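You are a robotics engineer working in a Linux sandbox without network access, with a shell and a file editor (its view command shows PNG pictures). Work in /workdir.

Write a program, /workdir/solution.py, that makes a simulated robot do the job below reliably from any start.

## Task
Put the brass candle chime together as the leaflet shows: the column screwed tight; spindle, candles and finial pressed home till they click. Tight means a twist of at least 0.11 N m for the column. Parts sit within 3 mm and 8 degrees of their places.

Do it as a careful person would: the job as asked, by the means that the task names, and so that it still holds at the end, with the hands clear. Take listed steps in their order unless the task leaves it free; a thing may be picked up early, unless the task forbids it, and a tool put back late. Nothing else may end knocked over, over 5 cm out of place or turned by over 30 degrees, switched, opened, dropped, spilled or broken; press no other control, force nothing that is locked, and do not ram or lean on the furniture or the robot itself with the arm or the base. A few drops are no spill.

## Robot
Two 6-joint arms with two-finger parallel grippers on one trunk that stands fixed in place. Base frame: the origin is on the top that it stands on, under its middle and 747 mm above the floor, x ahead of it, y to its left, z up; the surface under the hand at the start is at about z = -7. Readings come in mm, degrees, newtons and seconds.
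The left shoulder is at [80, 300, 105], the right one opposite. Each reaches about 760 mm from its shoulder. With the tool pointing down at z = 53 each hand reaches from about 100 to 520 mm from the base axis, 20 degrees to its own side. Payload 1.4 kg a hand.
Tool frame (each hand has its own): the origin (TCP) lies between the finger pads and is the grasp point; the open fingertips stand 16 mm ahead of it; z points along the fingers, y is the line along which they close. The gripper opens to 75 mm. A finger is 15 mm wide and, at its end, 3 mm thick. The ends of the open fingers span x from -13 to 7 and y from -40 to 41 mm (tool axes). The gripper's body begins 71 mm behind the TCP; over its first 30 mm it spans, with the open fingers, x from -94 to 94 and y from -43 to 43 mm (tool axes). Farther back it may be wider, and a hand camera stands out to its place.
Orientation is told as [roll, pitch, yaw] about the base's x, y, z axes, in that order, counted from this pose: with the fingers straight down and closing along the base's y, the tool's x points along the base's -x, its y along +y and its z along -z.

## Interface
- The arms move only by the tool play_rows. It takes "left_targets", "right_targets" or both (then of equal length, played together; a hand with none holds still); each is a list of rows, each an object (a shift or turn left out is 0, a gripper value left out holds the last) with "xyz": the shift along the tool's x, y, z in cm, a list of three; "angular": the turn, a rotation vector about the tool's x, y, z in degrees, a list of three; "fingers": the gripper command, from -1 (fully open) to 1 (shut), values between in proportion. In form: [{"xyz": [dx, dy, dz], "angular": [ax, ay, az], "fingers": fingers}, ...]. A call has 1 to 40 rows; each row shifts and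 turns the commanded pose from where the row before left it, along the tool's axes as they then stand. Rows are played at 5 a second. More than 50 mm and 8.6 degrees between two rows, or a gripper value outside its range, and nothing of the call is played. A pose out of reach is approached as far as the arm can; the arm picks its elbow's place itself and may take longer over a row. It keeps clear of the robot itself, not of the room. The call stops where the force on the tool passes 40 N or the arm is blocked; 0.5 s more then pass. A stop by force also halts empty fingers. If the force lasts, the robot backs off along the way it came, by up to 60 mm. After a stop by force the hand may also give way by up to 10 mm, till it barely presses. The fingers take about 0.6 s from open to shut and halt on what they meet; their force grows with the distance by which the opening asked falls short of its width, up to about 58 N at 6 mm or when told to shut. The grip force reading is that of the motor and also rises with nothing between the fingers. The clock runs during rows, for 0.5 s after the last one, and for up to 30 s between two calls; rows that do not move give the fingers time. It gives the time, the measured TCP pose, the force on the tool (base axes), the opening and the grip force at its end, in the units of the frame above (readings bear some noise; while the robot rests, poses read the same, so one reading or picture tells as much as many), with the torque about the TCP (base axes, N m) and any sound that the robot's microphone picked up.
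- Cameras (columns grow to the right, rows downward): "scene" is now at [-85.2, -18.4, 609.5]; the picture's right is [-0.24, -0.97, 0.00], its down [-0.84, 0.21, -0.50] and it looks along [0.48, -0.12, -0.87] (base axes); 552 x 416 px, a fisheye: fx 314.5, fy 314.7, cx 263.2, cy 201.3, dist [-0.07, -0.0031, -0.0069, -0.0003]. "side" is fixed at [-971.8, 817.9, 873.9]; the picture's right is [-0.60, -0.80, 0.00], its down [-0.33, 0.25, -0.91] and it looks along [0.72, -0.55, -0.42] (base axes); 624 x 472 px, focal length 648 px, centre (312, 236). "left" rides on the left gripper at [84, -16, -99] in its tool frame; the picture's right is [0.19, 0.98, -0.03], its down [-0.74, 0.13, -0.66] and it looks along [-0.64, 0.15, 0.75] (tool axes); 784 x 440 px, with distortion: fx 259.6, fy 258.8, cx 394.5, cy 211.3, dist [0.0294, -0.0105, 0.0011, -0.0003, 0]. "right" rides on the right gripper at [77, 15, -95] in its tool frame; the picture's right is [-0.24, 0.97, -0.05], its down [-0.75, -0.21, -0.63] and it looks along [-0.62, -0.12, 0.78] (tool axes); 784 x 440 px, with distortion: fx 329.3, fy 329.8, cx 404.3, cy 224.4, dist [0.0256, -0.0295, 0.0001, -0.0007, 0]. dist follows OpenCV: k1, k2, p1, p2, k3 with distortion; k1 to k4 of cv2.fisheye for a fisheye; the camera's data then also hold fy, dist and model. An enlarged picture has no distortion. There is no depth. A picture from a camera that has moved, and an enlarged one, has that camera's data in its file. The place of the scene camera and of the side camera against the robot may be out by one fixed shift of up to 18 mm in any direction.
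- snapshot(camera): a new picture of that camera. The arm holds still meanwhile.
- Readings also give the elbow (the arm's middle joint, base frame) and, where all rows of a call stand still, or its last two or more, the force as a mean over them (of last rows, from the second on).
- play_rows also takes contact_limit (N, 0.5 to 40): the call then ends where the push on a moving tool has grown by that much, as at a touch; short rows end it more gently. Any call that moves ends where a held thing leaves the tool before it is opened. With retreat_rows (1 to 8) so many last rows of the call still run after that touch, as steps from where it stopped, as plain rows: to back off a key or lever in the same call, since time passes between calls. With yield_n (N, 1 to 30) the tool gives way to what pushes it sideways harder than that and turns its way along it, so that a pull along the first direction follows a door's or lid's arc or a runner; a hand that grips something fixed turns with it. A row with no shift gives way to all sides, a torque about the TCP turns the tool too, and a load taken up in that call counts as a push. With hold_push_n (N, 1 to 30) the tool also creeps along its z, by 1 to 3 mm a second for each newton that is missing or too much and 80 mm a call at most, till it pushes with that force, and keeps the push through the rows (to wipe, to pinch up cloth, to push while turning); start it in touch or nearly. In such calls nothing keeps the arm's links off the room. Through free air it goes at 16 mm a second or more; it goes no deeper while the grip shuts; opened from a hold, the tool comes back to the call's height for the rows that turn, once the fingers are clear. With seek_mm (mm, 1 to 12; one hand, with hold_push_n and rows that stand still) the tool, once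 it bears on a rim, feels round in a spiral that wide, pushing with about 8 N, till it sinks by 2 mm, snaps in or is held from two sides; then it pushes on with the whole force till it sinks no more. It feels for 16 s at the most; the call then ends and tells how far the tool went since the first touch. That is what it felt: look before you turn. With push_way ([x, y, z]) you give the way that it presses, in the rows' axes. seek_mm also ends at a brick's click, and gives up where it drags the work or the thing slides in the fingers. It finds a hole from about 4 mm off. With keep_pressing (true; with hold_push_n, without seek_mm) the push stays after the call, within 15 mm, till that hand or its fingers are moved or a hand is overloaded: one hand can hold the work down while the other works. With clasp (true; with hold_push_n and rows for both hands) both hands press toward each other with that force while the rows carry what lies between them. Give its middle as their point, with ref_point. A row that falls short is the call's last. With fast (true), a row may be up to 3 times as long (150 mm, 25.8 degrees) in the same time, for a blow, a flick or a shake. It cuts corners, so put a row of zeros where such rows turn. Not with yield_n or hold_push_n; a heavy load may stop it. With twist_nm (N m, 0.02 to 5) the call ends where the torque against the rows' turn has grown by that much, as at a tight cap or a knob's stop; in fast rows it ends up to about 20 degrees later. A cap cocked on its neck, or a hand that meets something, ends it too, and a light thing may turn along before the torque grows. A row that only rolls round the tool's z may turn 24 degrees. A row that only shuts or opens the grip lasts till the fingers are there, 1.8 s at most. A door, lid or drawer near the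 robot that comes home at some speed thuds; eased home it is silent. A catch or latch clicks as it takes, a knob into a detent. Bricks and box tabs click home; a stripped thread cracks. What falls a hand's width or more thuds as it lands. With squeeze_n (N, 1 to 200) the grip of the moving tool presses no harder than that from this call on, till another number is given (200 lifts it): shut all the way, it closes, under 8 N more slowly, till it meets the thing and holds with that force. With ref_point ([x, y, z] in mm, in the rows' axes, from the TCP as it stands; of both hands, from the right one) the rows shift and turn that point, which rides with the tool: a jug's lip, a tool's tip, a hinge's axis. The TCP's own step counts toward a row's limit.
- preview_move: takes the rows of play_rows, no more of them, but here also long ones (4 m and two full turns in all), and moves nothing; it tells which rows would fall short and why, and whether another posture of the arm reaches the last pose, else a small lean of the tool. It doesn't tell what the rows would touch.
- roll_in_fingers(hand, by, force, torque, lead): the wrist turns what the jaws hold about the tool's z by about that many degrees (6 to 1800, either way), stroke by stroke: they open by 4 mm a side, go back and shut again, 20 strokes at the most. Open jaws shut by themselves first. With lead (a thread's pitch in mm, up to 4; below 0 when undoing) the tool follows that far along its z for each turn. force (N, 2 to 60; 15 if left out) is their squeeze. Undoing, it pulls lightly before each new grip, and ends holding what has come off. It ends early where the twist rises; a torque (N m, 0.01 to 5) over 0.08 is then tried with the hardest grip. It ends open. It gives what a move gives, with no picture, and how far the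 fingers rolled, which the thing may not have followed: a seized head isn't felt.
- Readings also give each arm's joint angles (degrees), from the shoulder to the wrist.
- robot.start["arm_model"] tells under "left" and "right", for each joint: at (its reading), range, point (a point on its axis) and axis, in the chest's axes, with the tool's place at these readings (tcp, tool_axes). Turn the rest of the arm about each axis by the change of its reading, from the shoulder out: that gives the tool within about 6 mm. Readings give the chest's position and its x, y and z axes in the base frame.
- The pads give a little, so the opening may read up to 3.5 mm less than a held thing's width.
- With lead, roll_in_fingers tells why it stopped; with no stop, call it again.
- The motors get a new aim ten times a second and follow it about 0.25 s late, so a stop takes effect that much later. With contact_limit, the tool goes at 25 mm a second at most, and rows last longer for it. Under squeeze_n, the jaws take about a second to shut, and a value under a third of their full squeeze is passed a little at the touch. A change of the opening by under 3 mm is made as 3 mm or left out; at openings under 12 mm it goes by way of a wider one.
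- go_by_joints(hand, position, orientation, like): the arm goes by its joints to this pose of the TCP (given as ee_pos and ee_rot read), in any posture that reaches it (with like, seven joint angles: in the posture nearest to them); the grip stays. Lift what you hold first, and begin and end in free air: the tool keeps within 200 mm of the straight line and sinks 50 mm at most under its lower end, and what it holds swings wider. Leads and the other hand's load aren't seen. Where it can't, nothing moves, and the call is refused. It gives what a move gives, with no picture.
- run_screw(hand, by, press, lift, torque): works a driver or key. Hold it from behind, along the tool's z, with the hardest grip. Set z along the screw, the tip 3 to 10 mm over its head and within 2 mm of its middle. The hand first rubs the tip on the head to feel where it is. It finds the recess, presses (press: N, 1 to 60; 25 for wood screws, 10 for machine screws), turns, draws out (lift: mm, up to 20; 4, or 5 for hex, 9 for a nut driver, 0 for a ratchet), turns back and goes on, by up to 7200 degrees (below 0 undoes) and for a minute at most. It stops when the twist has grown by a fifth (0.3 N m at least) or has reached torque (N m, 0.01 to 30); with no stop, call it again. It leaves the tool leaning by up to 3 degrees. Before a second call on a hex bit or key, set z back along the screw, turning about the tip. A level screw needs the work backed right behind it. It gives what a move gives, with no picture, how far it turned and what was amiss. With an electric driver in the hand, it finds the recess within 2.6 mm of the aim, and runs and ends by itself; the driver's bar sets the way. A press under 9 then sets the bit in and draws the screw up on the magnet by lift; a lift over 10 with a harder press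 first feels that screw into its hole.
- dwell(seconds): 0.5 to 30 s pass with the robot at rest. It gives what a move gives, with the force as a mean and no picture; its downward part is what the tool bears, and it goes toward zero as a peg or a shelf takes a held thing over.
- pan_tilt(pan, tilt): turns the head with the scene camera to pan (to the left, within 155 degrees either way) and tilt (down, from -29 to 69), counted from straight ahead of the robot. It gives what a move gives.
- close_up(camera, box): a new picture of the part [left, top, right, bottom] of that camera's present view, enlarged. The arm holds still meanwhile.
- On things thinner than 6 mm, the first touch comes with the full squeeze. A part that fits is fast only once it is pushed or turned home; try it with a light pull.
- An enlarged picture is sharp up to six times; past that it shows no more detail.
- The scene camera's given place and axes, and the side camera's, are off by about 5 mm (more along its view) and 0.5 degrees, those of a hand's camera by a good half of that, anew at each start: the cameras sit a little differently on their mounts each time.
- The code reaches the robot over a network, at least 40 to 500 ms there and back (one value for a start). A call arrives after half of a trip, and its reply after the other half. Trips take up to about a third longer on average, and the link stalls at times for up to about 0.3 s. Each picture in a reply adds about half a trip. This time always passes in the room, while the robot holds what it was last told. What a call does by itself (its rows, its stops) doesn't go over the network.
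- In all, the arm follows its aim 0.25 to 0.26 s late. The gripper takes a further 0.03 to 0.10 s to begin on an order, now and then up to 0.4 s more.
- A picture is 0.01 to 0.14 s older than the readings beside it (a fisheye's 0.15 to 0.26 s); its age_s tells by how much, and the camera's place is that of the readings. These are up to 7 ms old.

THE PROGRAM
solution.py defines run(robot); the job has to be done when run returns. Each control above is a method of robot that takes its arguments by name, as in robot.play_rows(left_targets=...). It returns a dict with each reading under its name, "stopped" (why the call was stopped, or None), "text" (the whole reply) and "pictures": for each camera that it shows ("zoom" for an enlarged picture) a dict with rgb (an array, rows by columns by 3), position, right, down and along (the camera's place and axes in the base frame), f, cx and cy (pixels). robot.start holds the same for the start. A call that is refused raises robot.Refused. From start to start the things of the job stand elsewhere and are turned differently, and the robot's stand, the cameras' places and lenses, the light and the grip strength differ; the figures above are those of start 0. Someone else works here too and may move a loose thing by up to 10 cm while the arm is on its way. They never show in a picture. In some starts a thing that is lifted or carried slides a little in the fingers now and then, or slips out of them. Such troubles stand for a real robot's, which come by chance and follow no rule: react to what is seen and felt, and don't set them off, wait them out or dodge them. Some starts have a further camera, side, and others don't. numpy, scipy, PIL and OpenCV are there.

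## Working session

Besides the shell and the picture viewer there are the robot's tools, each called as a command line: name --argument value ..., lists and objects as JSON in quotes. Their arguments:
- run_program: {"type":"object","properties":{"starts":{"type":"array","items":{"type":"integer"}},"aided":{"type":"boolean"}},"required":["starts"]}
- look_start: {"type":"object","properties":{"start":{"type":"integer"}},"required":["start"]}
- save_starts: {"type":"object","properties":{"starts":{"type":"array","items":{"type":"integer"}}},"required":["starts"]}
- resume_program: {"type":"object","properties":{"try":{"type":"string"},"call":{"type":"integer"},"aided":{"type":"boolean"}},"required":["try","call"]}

Start 0 reads:
time_s: 0.0
left_ee_pos: [392.3, 297.1, 105.3]
left_ee_rot: [-0.2, 2.3, 0.1]
left_contact_force: [0.1, 0.1, 0.8]
left_moment: [-0.01, -0.01, 0.02]
left_grip_width: 75.0
left_finger_force: 0.0
left_joint angles: [0.4, 25.5, 0.0, 78.2, 78.6, 89.8, 0.4]
left_elbow: [194.0, 299.0, 343.0]
right_ee_pos: [398.7, -296.3, 119.6]
right_ee_rot: [0.3, 1.2, -0.1]
right_contact_force: [-0.3, 0.3, 0.2]
right_moment: [0.02, 0.01, -0.02]
right_grip_width: 75.0
right_finger_force: 0.0
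right_joint angles: [0.4, 26.0, 0.0, 74.0, 81.2, 89.7, 0.5]
right_elbow: [195.9, -299.0, 341.9]
chest position: [0.2, -0.0, 105.0]
chest axes: [[1.0, 0.0, 0.0], [0.0, 1.0, 0.0], [0.0, 0.0, 1.0]]
head pan, tilt: [-13.8, 60.2]
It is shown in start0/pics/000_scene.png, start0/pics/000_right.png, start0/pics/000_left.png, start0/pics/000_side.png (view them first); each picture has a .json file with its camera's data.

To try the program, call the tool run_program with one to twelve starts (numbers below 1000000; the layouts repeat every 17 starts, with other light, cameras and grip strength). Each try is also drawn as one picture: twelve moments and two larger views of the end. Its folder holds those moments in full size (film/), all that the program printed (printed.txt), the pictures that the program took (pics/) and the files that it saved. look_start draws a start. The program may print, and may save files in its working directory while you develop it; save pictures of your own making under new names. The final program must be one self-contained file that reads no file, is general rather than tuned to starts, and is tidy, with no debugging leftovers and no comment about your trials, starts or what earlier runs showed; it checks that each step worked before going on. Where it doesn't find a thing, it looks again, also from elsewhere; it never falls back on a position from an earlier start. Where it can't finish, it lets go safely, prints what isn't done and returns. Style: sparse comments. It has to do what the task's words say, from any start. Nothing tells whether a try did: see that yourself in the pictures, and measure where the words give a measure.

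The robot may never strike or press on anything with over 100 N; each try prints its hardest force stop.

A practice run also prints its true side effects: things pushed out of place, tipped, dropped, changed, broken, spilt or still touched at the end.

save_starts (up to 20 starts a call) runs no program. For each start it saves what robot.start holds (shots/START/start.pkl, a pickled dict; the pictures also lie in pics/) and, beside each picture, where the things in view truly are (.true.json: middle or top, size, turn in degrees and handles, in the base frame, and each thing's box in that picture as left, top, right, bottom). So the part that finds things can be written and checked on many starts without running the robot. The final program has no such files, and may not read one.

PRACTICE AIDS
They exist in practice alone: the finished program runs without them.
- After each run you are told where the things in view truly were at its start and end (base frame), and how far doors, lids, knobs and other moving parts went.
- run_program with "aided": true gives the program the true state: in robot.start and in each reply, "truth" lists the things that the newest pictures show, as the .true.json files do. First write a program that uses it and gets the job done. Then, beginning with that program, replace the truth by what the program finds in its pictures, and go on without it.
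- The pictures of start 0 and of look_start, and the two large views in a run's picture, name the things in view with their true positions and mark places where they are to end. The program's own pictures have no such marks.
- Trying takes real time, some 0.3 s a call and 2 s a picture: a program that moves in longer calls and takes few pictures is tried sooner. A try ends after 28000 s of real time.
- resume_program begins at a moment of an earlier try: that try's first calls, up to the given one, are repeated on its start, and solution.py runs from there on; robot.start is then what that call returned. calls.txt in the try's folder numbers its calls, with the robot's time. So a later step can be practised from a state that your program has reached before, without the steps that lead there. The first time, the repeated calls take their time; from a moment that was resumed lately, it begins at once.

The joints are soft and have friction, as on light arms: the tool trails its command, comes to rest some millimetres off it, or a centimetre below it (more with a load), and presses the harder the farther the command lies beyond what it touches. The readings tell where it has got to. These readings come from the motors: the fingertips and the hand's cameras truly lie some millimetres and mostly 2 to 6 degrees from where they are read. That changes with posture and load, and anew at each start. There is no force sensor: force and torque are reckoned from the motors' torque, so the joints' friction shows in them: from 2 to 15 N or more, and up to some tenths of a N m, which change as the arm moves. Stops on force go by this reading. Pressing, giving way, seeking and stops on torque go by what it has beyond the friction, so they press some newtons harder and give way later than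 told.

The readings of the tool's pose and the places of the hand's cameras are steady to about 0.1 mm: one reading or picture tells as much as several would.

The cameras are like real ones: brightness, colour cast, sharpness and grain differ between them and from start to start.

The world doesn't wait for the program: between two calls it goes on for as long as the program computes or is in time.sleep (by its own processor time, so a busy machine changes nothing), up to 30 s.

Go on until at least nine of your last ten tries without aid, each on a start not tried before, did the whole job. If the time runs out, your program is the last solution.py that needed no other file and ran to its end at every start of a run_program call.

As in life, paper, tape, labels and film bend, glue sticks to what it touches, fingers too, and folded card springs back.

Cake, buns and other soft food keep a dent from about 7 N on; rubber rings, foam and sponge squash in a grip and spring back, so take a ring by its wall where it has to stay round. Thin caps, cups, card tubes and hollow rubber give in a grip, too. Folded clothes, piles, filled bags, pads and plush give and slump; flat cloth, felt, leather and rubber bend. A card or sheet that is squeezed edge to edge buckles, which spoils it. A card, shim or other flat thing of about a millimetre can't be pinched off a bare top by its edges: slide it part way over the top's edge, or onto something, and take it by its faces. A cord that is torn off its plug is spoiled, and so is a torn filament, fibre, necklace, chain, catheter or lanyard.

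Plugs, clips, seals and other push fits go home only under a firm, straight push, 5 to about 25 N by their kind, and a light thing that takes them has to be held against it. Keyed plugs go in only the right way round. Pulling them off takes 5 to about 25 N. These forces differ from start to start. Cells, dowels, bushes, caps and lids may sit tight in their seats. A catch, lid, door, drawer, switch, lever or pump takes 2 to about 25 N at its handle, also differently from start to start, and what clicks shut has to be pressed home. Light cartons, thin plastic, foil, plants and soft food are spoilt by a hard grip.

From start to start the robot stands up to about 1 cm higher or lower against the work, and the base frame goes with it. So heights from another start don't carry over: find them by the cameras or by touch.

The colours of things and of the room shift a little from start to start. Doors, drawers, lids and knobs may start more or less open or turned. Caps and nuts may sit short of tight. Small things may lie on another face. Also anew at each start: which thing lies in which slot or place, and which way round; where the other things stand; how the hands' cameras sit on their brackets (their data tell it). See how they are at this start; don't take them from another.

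```bash
cd /workdir; ls -laR . | head -50; cat start0/pics/*.json; nproc; free -g; python3 -V
```

```text
.:
total 16
drwxr-xr-x  4 agent agent 4096 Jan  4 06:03 .
drwxr-xr-x 22 root  root  4096 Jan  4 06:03 ..
drwxr-xr-x  2 agent agent 4096 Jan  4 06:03 pics
drwxr-xr-x  3 agent agent 4096 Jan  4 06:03 start0

./pics:
total 8
drwxr-xr-x 2 agent agent 4096 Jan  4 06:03 .
drwxr-xr-x 4 agent agent 4096 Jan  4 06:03 ..

./start0:
total 12
drwxr-xr-x 3 agent agent 4096 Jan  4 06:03 .
drwxr-xr-x 4 agent agent 4096 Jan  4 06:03 ..
drwxr-xr-x 2 agent agent 4096 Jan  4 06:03 pics

./start0/pics:
total 1776
drwxr-xr-x 2 agent agent   4096 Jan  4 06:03 .
drwxr-xr-x 3 agent agent   4096 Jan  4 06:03 ..
-rw-r--r-- 1 agent agent    274 Jan  1  1970 000_left.json
-rw-r--r-- 1 agent agent 413791 Jan  1  1970 000_left.png
-rw-r--r-- 1 agent agent    274 Jan  1  1970 000_right.json
-rw-r--r-- 1 agent agent 454223 Jan  1  1970 000_right.png
-rw-r--r-- 1 agent agent    273 Jan  1  1970 000_scene.json
-rw-r--r-- 1 agent agent 339507 Jan  1  1970 000_scene.png
-rw-r--r-- 1 agent agent    195 Jan  1  1970 000_side.json
-rw-r--r-- 1 agent agent 580181 Jan  1  1970 000_side.png
{"position": [312.3, 281.1, 207.2], "right": [-0.1937, 0.9806, 0.0318], "down": [0.7653, 0.1307, 0.6302], "along": [0.6138, 0.1464, -0.7758], "f": 259.6, "cx": 394.5, "cy": 211.3, "fy": 258.8, "dist": [0.0294, -0.0105, 0.0011, -0.0003, 0], "model": "radial", "age_s": 0.125}{"position": [323.0, -282.0, 214.8], "right": [0.2438, 0.9689, 0.0439], "down": [0.7593, -0.2189, 0.6129], "along": [0.6033, -0.1161, -0.789], "f": 329.3, "cx": 404.3, "cy": 224.4, "fy": 329.8, "dist": [0.0256, -0.0295, 0.0001, -0.0007, 0], "model": "radial", "age_s": 0.12}{"position": [-85.2, -18.4, 609.5], "right": [-0.2393, -0.9709, 0.0], "down": [-0.8429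, 0.2078, -0.4963], "along": [0.4819, -0.1188, -0.8681], "f": 314.5, "cx": 263.2, "cy": 201.3, "fy": 314.7, "dist": [-0.07, -0.0031, -0.0069, -0.0003], "model": "fisheye", "age_s": 0.229}{"position": [-971.8, 817.9, 873.9], "right": [-0.6048, -0.7964, 0.0], "down": [-0.3306, 0.251, -0.9098], "along": [0.7245, -0.5502, -0.4151], "f": 648.4, "cx": 312.0, "cy": 236.0, "age_s": 0.14}2
               total        used        free      shared  buff/cache   available
Mem:               3           0           3           0           0           3
Swap:              0           0           0
Python 3.13.15
```

View /workdir/start0/pics/000_scene.png

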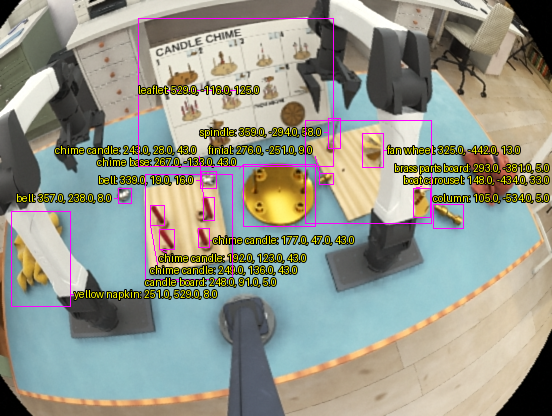

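View /workdir/start0/pics/000_right.png

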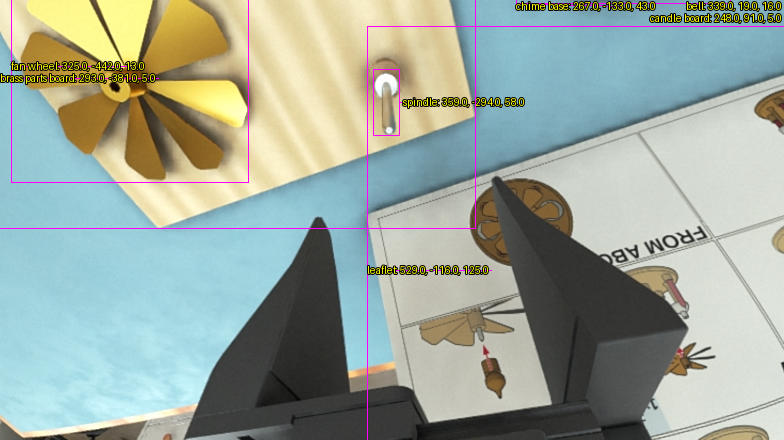

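View /workdir/start0/pics/000_left.png

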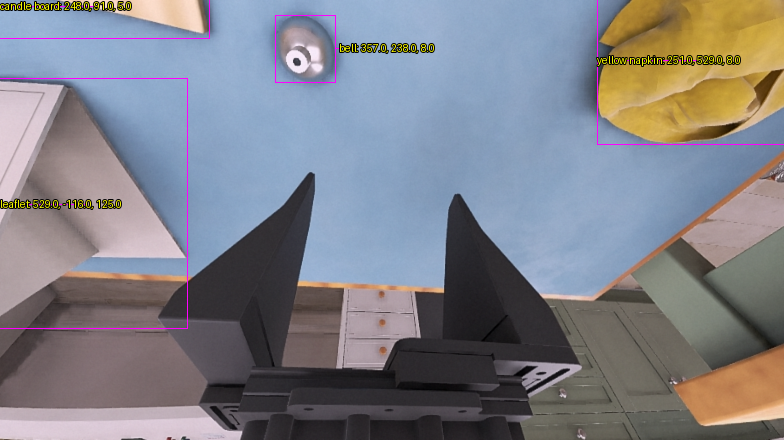

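View /workdir/start0/pics/000_side.png

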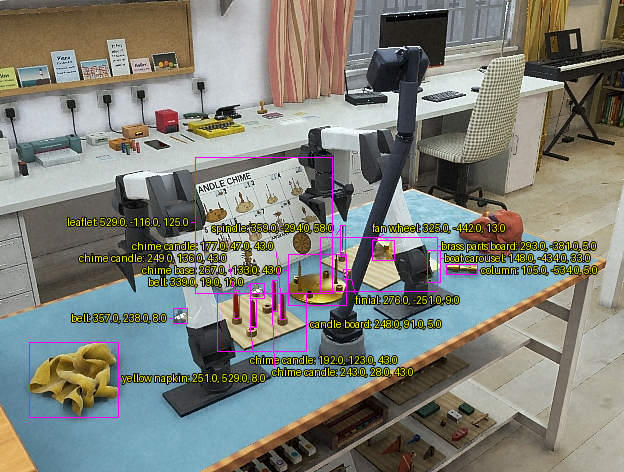

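save_starts --starts '[0,1,2,3,4,5,6,7,8,9,10,11,12,13,14,15,16]'

```text
shots/0: start.pkl, pics/000_scene.true.json, pics/000_right.true.json, pics/000_left.true.json, pics/000_side.true.json
shots/1: start.pkl, pics/000_scene.true.json, pics/000_right.true.json, pics/000_left.true.json, pics/000_side.true.json
shots/2: start.pkl, pics/000_scene.true.json, pics/000_right.true.json, pics/000_left.true.json, pics/000_side.true.json
shots/3: start.pkl, pics/000_scene.true.json, pics/000_right.true.json, pics/000_left.true.json, pics/000_side.true.json
shots/4: start.pkl, pics/000_scene.true.json, pics/000_right.true.json, pics/000_left.true.json, pics/000_side.true.json
shots/5: start.pkl, pics/000_scene.true.json, pics/000_right.true.json, pics/000_left.true.json, pics/000_side.true.json
shots/6: start.pkl, pics/000_scene.true.json, pics/000_right.true.json, pics/000_left.true.json, pics/000_side.true.json
shots/7: start.pkl, pics/000_scene.true.json, pics/000_right.true.json, pics/000_left.true.json, pics/000_side.true.json
shots/8: start.pkl, pics/000_scene.true.json, pics/000_right.true.json, pics/000_left.true.json, pics/000_side.true.json
shots/9: start.pkl, pics/000_scene.true.json, pics/000_right.true.json, pics/000_left.true.json, pics/000_side.true.json
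shots/10: start.pkl, pics/000_scene.true.json, pics/000_right.true.json, pics/000_left.true.json, pics/000_side.true.json
shots/11: start.pkl, pics/000_scene.true.json, pics/000_right.true.json, pics/000_left.true.json, pics/000_side.true.json
shots/12: start.pkl, pics/000_scene.true.json, pics/000_right.true.json, pics/000_left.true.json, pics/000_side.true.json
shots/13: start.pkl, pics/000_scene.true.json, pics/000_right.true.json, pics/000_left.true.json, pics/000_side.true.json
shots/14: start.pkl, pics/000_scene.true.json, pics/000_right.true.json, pics/000_left.true.json, pics/000_side.true.json
shots/15: start.pkl, pics/000_scene.true.json, pics/000_right.true.json, pics/000_left.true.json, pics/000_side.true.json
shots/16: start.pkl, pics/000_scene.true.json, pics/000_right.true.json, pics/000_left.true.json, pics/000_side.true.json
```

```bash
cd /workdir; cat > solution.py <<'E'
import pickle
def run(robot):
    s=robot.start
    print({k:v for k,v in s.items() if k!='pictures'})
    print([m for m in dir(robot) if not m.startswith('_')])
    r=robot.close_up(camera='scene',box=[135,10,340,165])
    print(r['text'])
    print({k:(v if k!='rgb' else v.shape) for k,v in r['pictures']['zoom'].items()})
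    r=robot.close_up(camera='scene',box=[145,30,235,100])
    r=robot.close_up(camera='scene',box=[225,20,315,90])
    r=robot.close_up(camera='scene',box=[155,85,245,155])
    r=robot.close_up(camera='scene',box=[235,75,325,145])
    r=robot.close_up(camera='scene',box=[230,150,340,235])
    r=robot.close_up(camera='scene',box=[110,160,240,260])
    r=robot.close_up(camera='scene',box=[310,110,470,235])
E
```

```text
(no output)
```

run_program --starts '[0]' --aided true

```text
start 0: the program ran to its end; ended at 4 s after 8 calls; force stops 0; side effects: none; picture: runs/002_start0/film.png
truly, at the start (base frame, mm): chime base middle [267.0, -133.0, 43.0], turned 76.0 degrees; boat carousel middle [148.0, -434.0, 33.0], turned -176.0 degrees; fan wheel middle [325.0, -442.0, 13.0], turned -73.0 degrees; bell middle [357.0, 238.0, 8.0], turned 14.0 degrees; bell middle [339.0, 19.0, 16.0], turned -107.0 degrees; column middle [105.0, -534.0, 5.0], turned -136.0 degrees; spindle middle [359.0, -294.0, 58.0], turned -84.0 degrees; finial middle [276.0, -251.0, 9.0], turned 92.0 degrees; chime candle middle [192.0, 123.0, 43.0], turned 101.0 degrees; chime candle middle [249.0, 136.0, 43.0], turned -118.0 degrees; chime candle middle [177.0, 47.0, 43.0], turned 120.0 degrees; chime candle middle [243.0, 28.0, 43.0], turned -95.0 degrees; brass parts board middle [293.0, -381.0, 5.0], turned -84.0 degrees; leaflet middle [529.0, -116.0, 125.0], turned -84.0 degrees; candle board middle [248.0, 91.0, 5.0], turned -91.0 degrees; yellow napkin middle [251.0, 529.0, 8.0], its own corners [[134.0, 572.0, -3.0], [172.0, 485.0, -7.0], [310.0, 434.0, -4.0], [282.0, 587.0, -3.0]], 33% lying open
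truly, at the end (base frame, mm): chime base middle [267.0, -133.0, 43.0], turned 76.0 degrees; boat carousel middle [148.0, -434.0, 33.0], turned -176.0 degrees; fan wheel middle [325.0, -442.0, 13.0], turned -73.0 degrees; bell middle [357.0, 238.0, 8.0], turned 14.0 degrees; bell middle [339.0, 19.0, 16.0], turned -107.0 degrees; column middle [105.0, -534.0, 5.0], turned -136.0 degrees; spindle middle [359.0, -294.0, 58.0], turned -84.0 degrees; finial middle [276.0, -251.0, 9.0], turned 92.0 degrees; chime candle middle [192.0, 123.0, 43.0], turned 101.0 degrees; chime candle middle [249.0, 136.0, 43.0], turned -118.0 degrees; chime candle middle [177.0, 47.0, 43.0], turned 120.0 degrees; chime candle middle [243.0, 28.0, 43.0], turned -95.0 degrees; brass parts board middle [293.0, -381.0, 5.0], turned -84.0 degrees; leaflet middle [529.0, -116.0, 125.0], turned -84.0 degrees; candle board middle [248.0, 91.0, 5.0], turned -91.0 degrees; yellow napkin middle [251.0, 529.0, 8.0], its own corners [[134.0, 572.0, -3.0], [172.0, 485.0, -7.0], [310.0, 434.0, -4.0], [282.0, 587.0, -3.0]], 33% lying open
0], 'yaw': -95.0, 'tilt': 0, 'foot_top_z': [1.0, 86.0]}, {'name': 'brass parts board', 'centre': [293.0, -381.0, 5.0], 'size': [260.0, 240.0, 24.0], 'yaw': -84.0, 'tilt': 0, 'foot_top_z': [-7.0, 17.0]}, {'name': 'leaflet', 'centre': [529.0, -116.0, 125.0], 'size': [420.0, 193.0, 265.0], 'yaw': -84.0, 'tilt': 0, 'foot_top_z': [-7.0, 258.0]}, {'name': 'candle board', 'centre': [248.0, 91.0, 5.0], 'size': [180.0, 220.0, 24.0], 'yaw': -91.0, 'tilt': 0, 'foot_top_z': [-7.0, 17.0]}, {'name': 'yellow napkin', 'centre': [251.0, 529.0, 8.0], 'corners': [[178.0, 474.0, -4.0], [355.0, 478.0, -4.0], [299.0, 621.0, 4.0], [134.0, 572.0, -3.0]], 'top_z': 52.0, 'own_corners': [[134.0,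 572.0, -3.0], [172.0, 485.0, -7.0], [310.0, 434.0, -4.0], [282.0, 587.0, -3.0]], 'lies_open': 0.33}], 'arm_model': {'left': {'at': [0.36, 25.51, 0.0, 78.18, 78.59, 89.82, 0.44], 'range': [[-148.0, 173.0], [-88.0, 118.0], [0.0, 0.0], [2.0, 175.0], [-88.0, 88.0], [2.0, 178.0], [-118.0, 118.0]], 'point': [[60.0, 300.0, -40.9], [80.0, 299.9, 0.0], [80.0, 299.9, 0.0], [193.7, 299.1, 238.3], [445.9, 297.6, 238.6], [482.5, 297.4, 163.1], [441.6, 297.5, 129.4]], 'axis': [[0.0, 0.0, -1.0], [0.0062, 1.0, 0.0], [0.0, 0.0, 0.0], [0.0062, 1.0, 0.0], [0.0062, 1.0, 0.0], [0.9992, -0.0062, -0.0398], [0.0398, 0.0029, 0.9992]], 'slides': [False, False, False, False, False, False, False], 'tcp': [392.4, 297.1, 0.3], 'tool_axes': [[-0.9992, -0.0015, 0.0398], [-0.0016, 1.0, -0.0028], [-0.0398, -0.0029, -0.9992]]}, 'right': {'at': [0.41, 26.01, 0.0, 73.96, 81.2, 89.7, 0.51], 'range': [[-148.0, 173.0], [-88.0, 118.0], [0.0, 0.0], [2.0, 175.0], [-88.0, 88.0], [2.0, 178.0], [-118.0, 118.0]], 'point': [[60.0, -300.0, -40.9], [80.0, -299.8, 0.0], [80.0, -299.8, 0.0], [195.8, -299.0, 237.3], [447.4, -297.2, 254.0], [485.4, -296.9, 179.2], [445.2, -297.0, 144.7]], 'axis': [[0.0, 0.0, 1.0], [-0.0072, 1.0, 0.0], [0.0, 0.0, 0.0], [-0.0072, 1.0, 0.0], [-0.0072, 1.0, 0.0], [-0.9998, -0.0072, 0.0204], [-0.0205, 0.0052, -0.9998]], 'slides': [False, False, False, False, False, False, False], 'tcp': [398.5, -296.3, 14.6], 'tool_axes': [[-0.9998, 0.0017, 0.0205], [0.0018, 1.0, 0.0051], [-0.0205, 0.0052, -0.9998]]}}}
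['Refused', 'start']
2.10 times; it has an f, cx and cy of its own
{'position': array([-85.2, -18.4, 609.5]), 'right': array([-0.2393, -0.9709,  0.    ]), 'down': array([-0.8429,  0.2078, -0.4963]), 'along': array([ 0.4819, -0.1188, -0.8681]), 'f': 661.3, 'cx': 353.4, 'cy': 578.1, 'age_s': 0.23, 'rgb': (552, 552, 3)}
```

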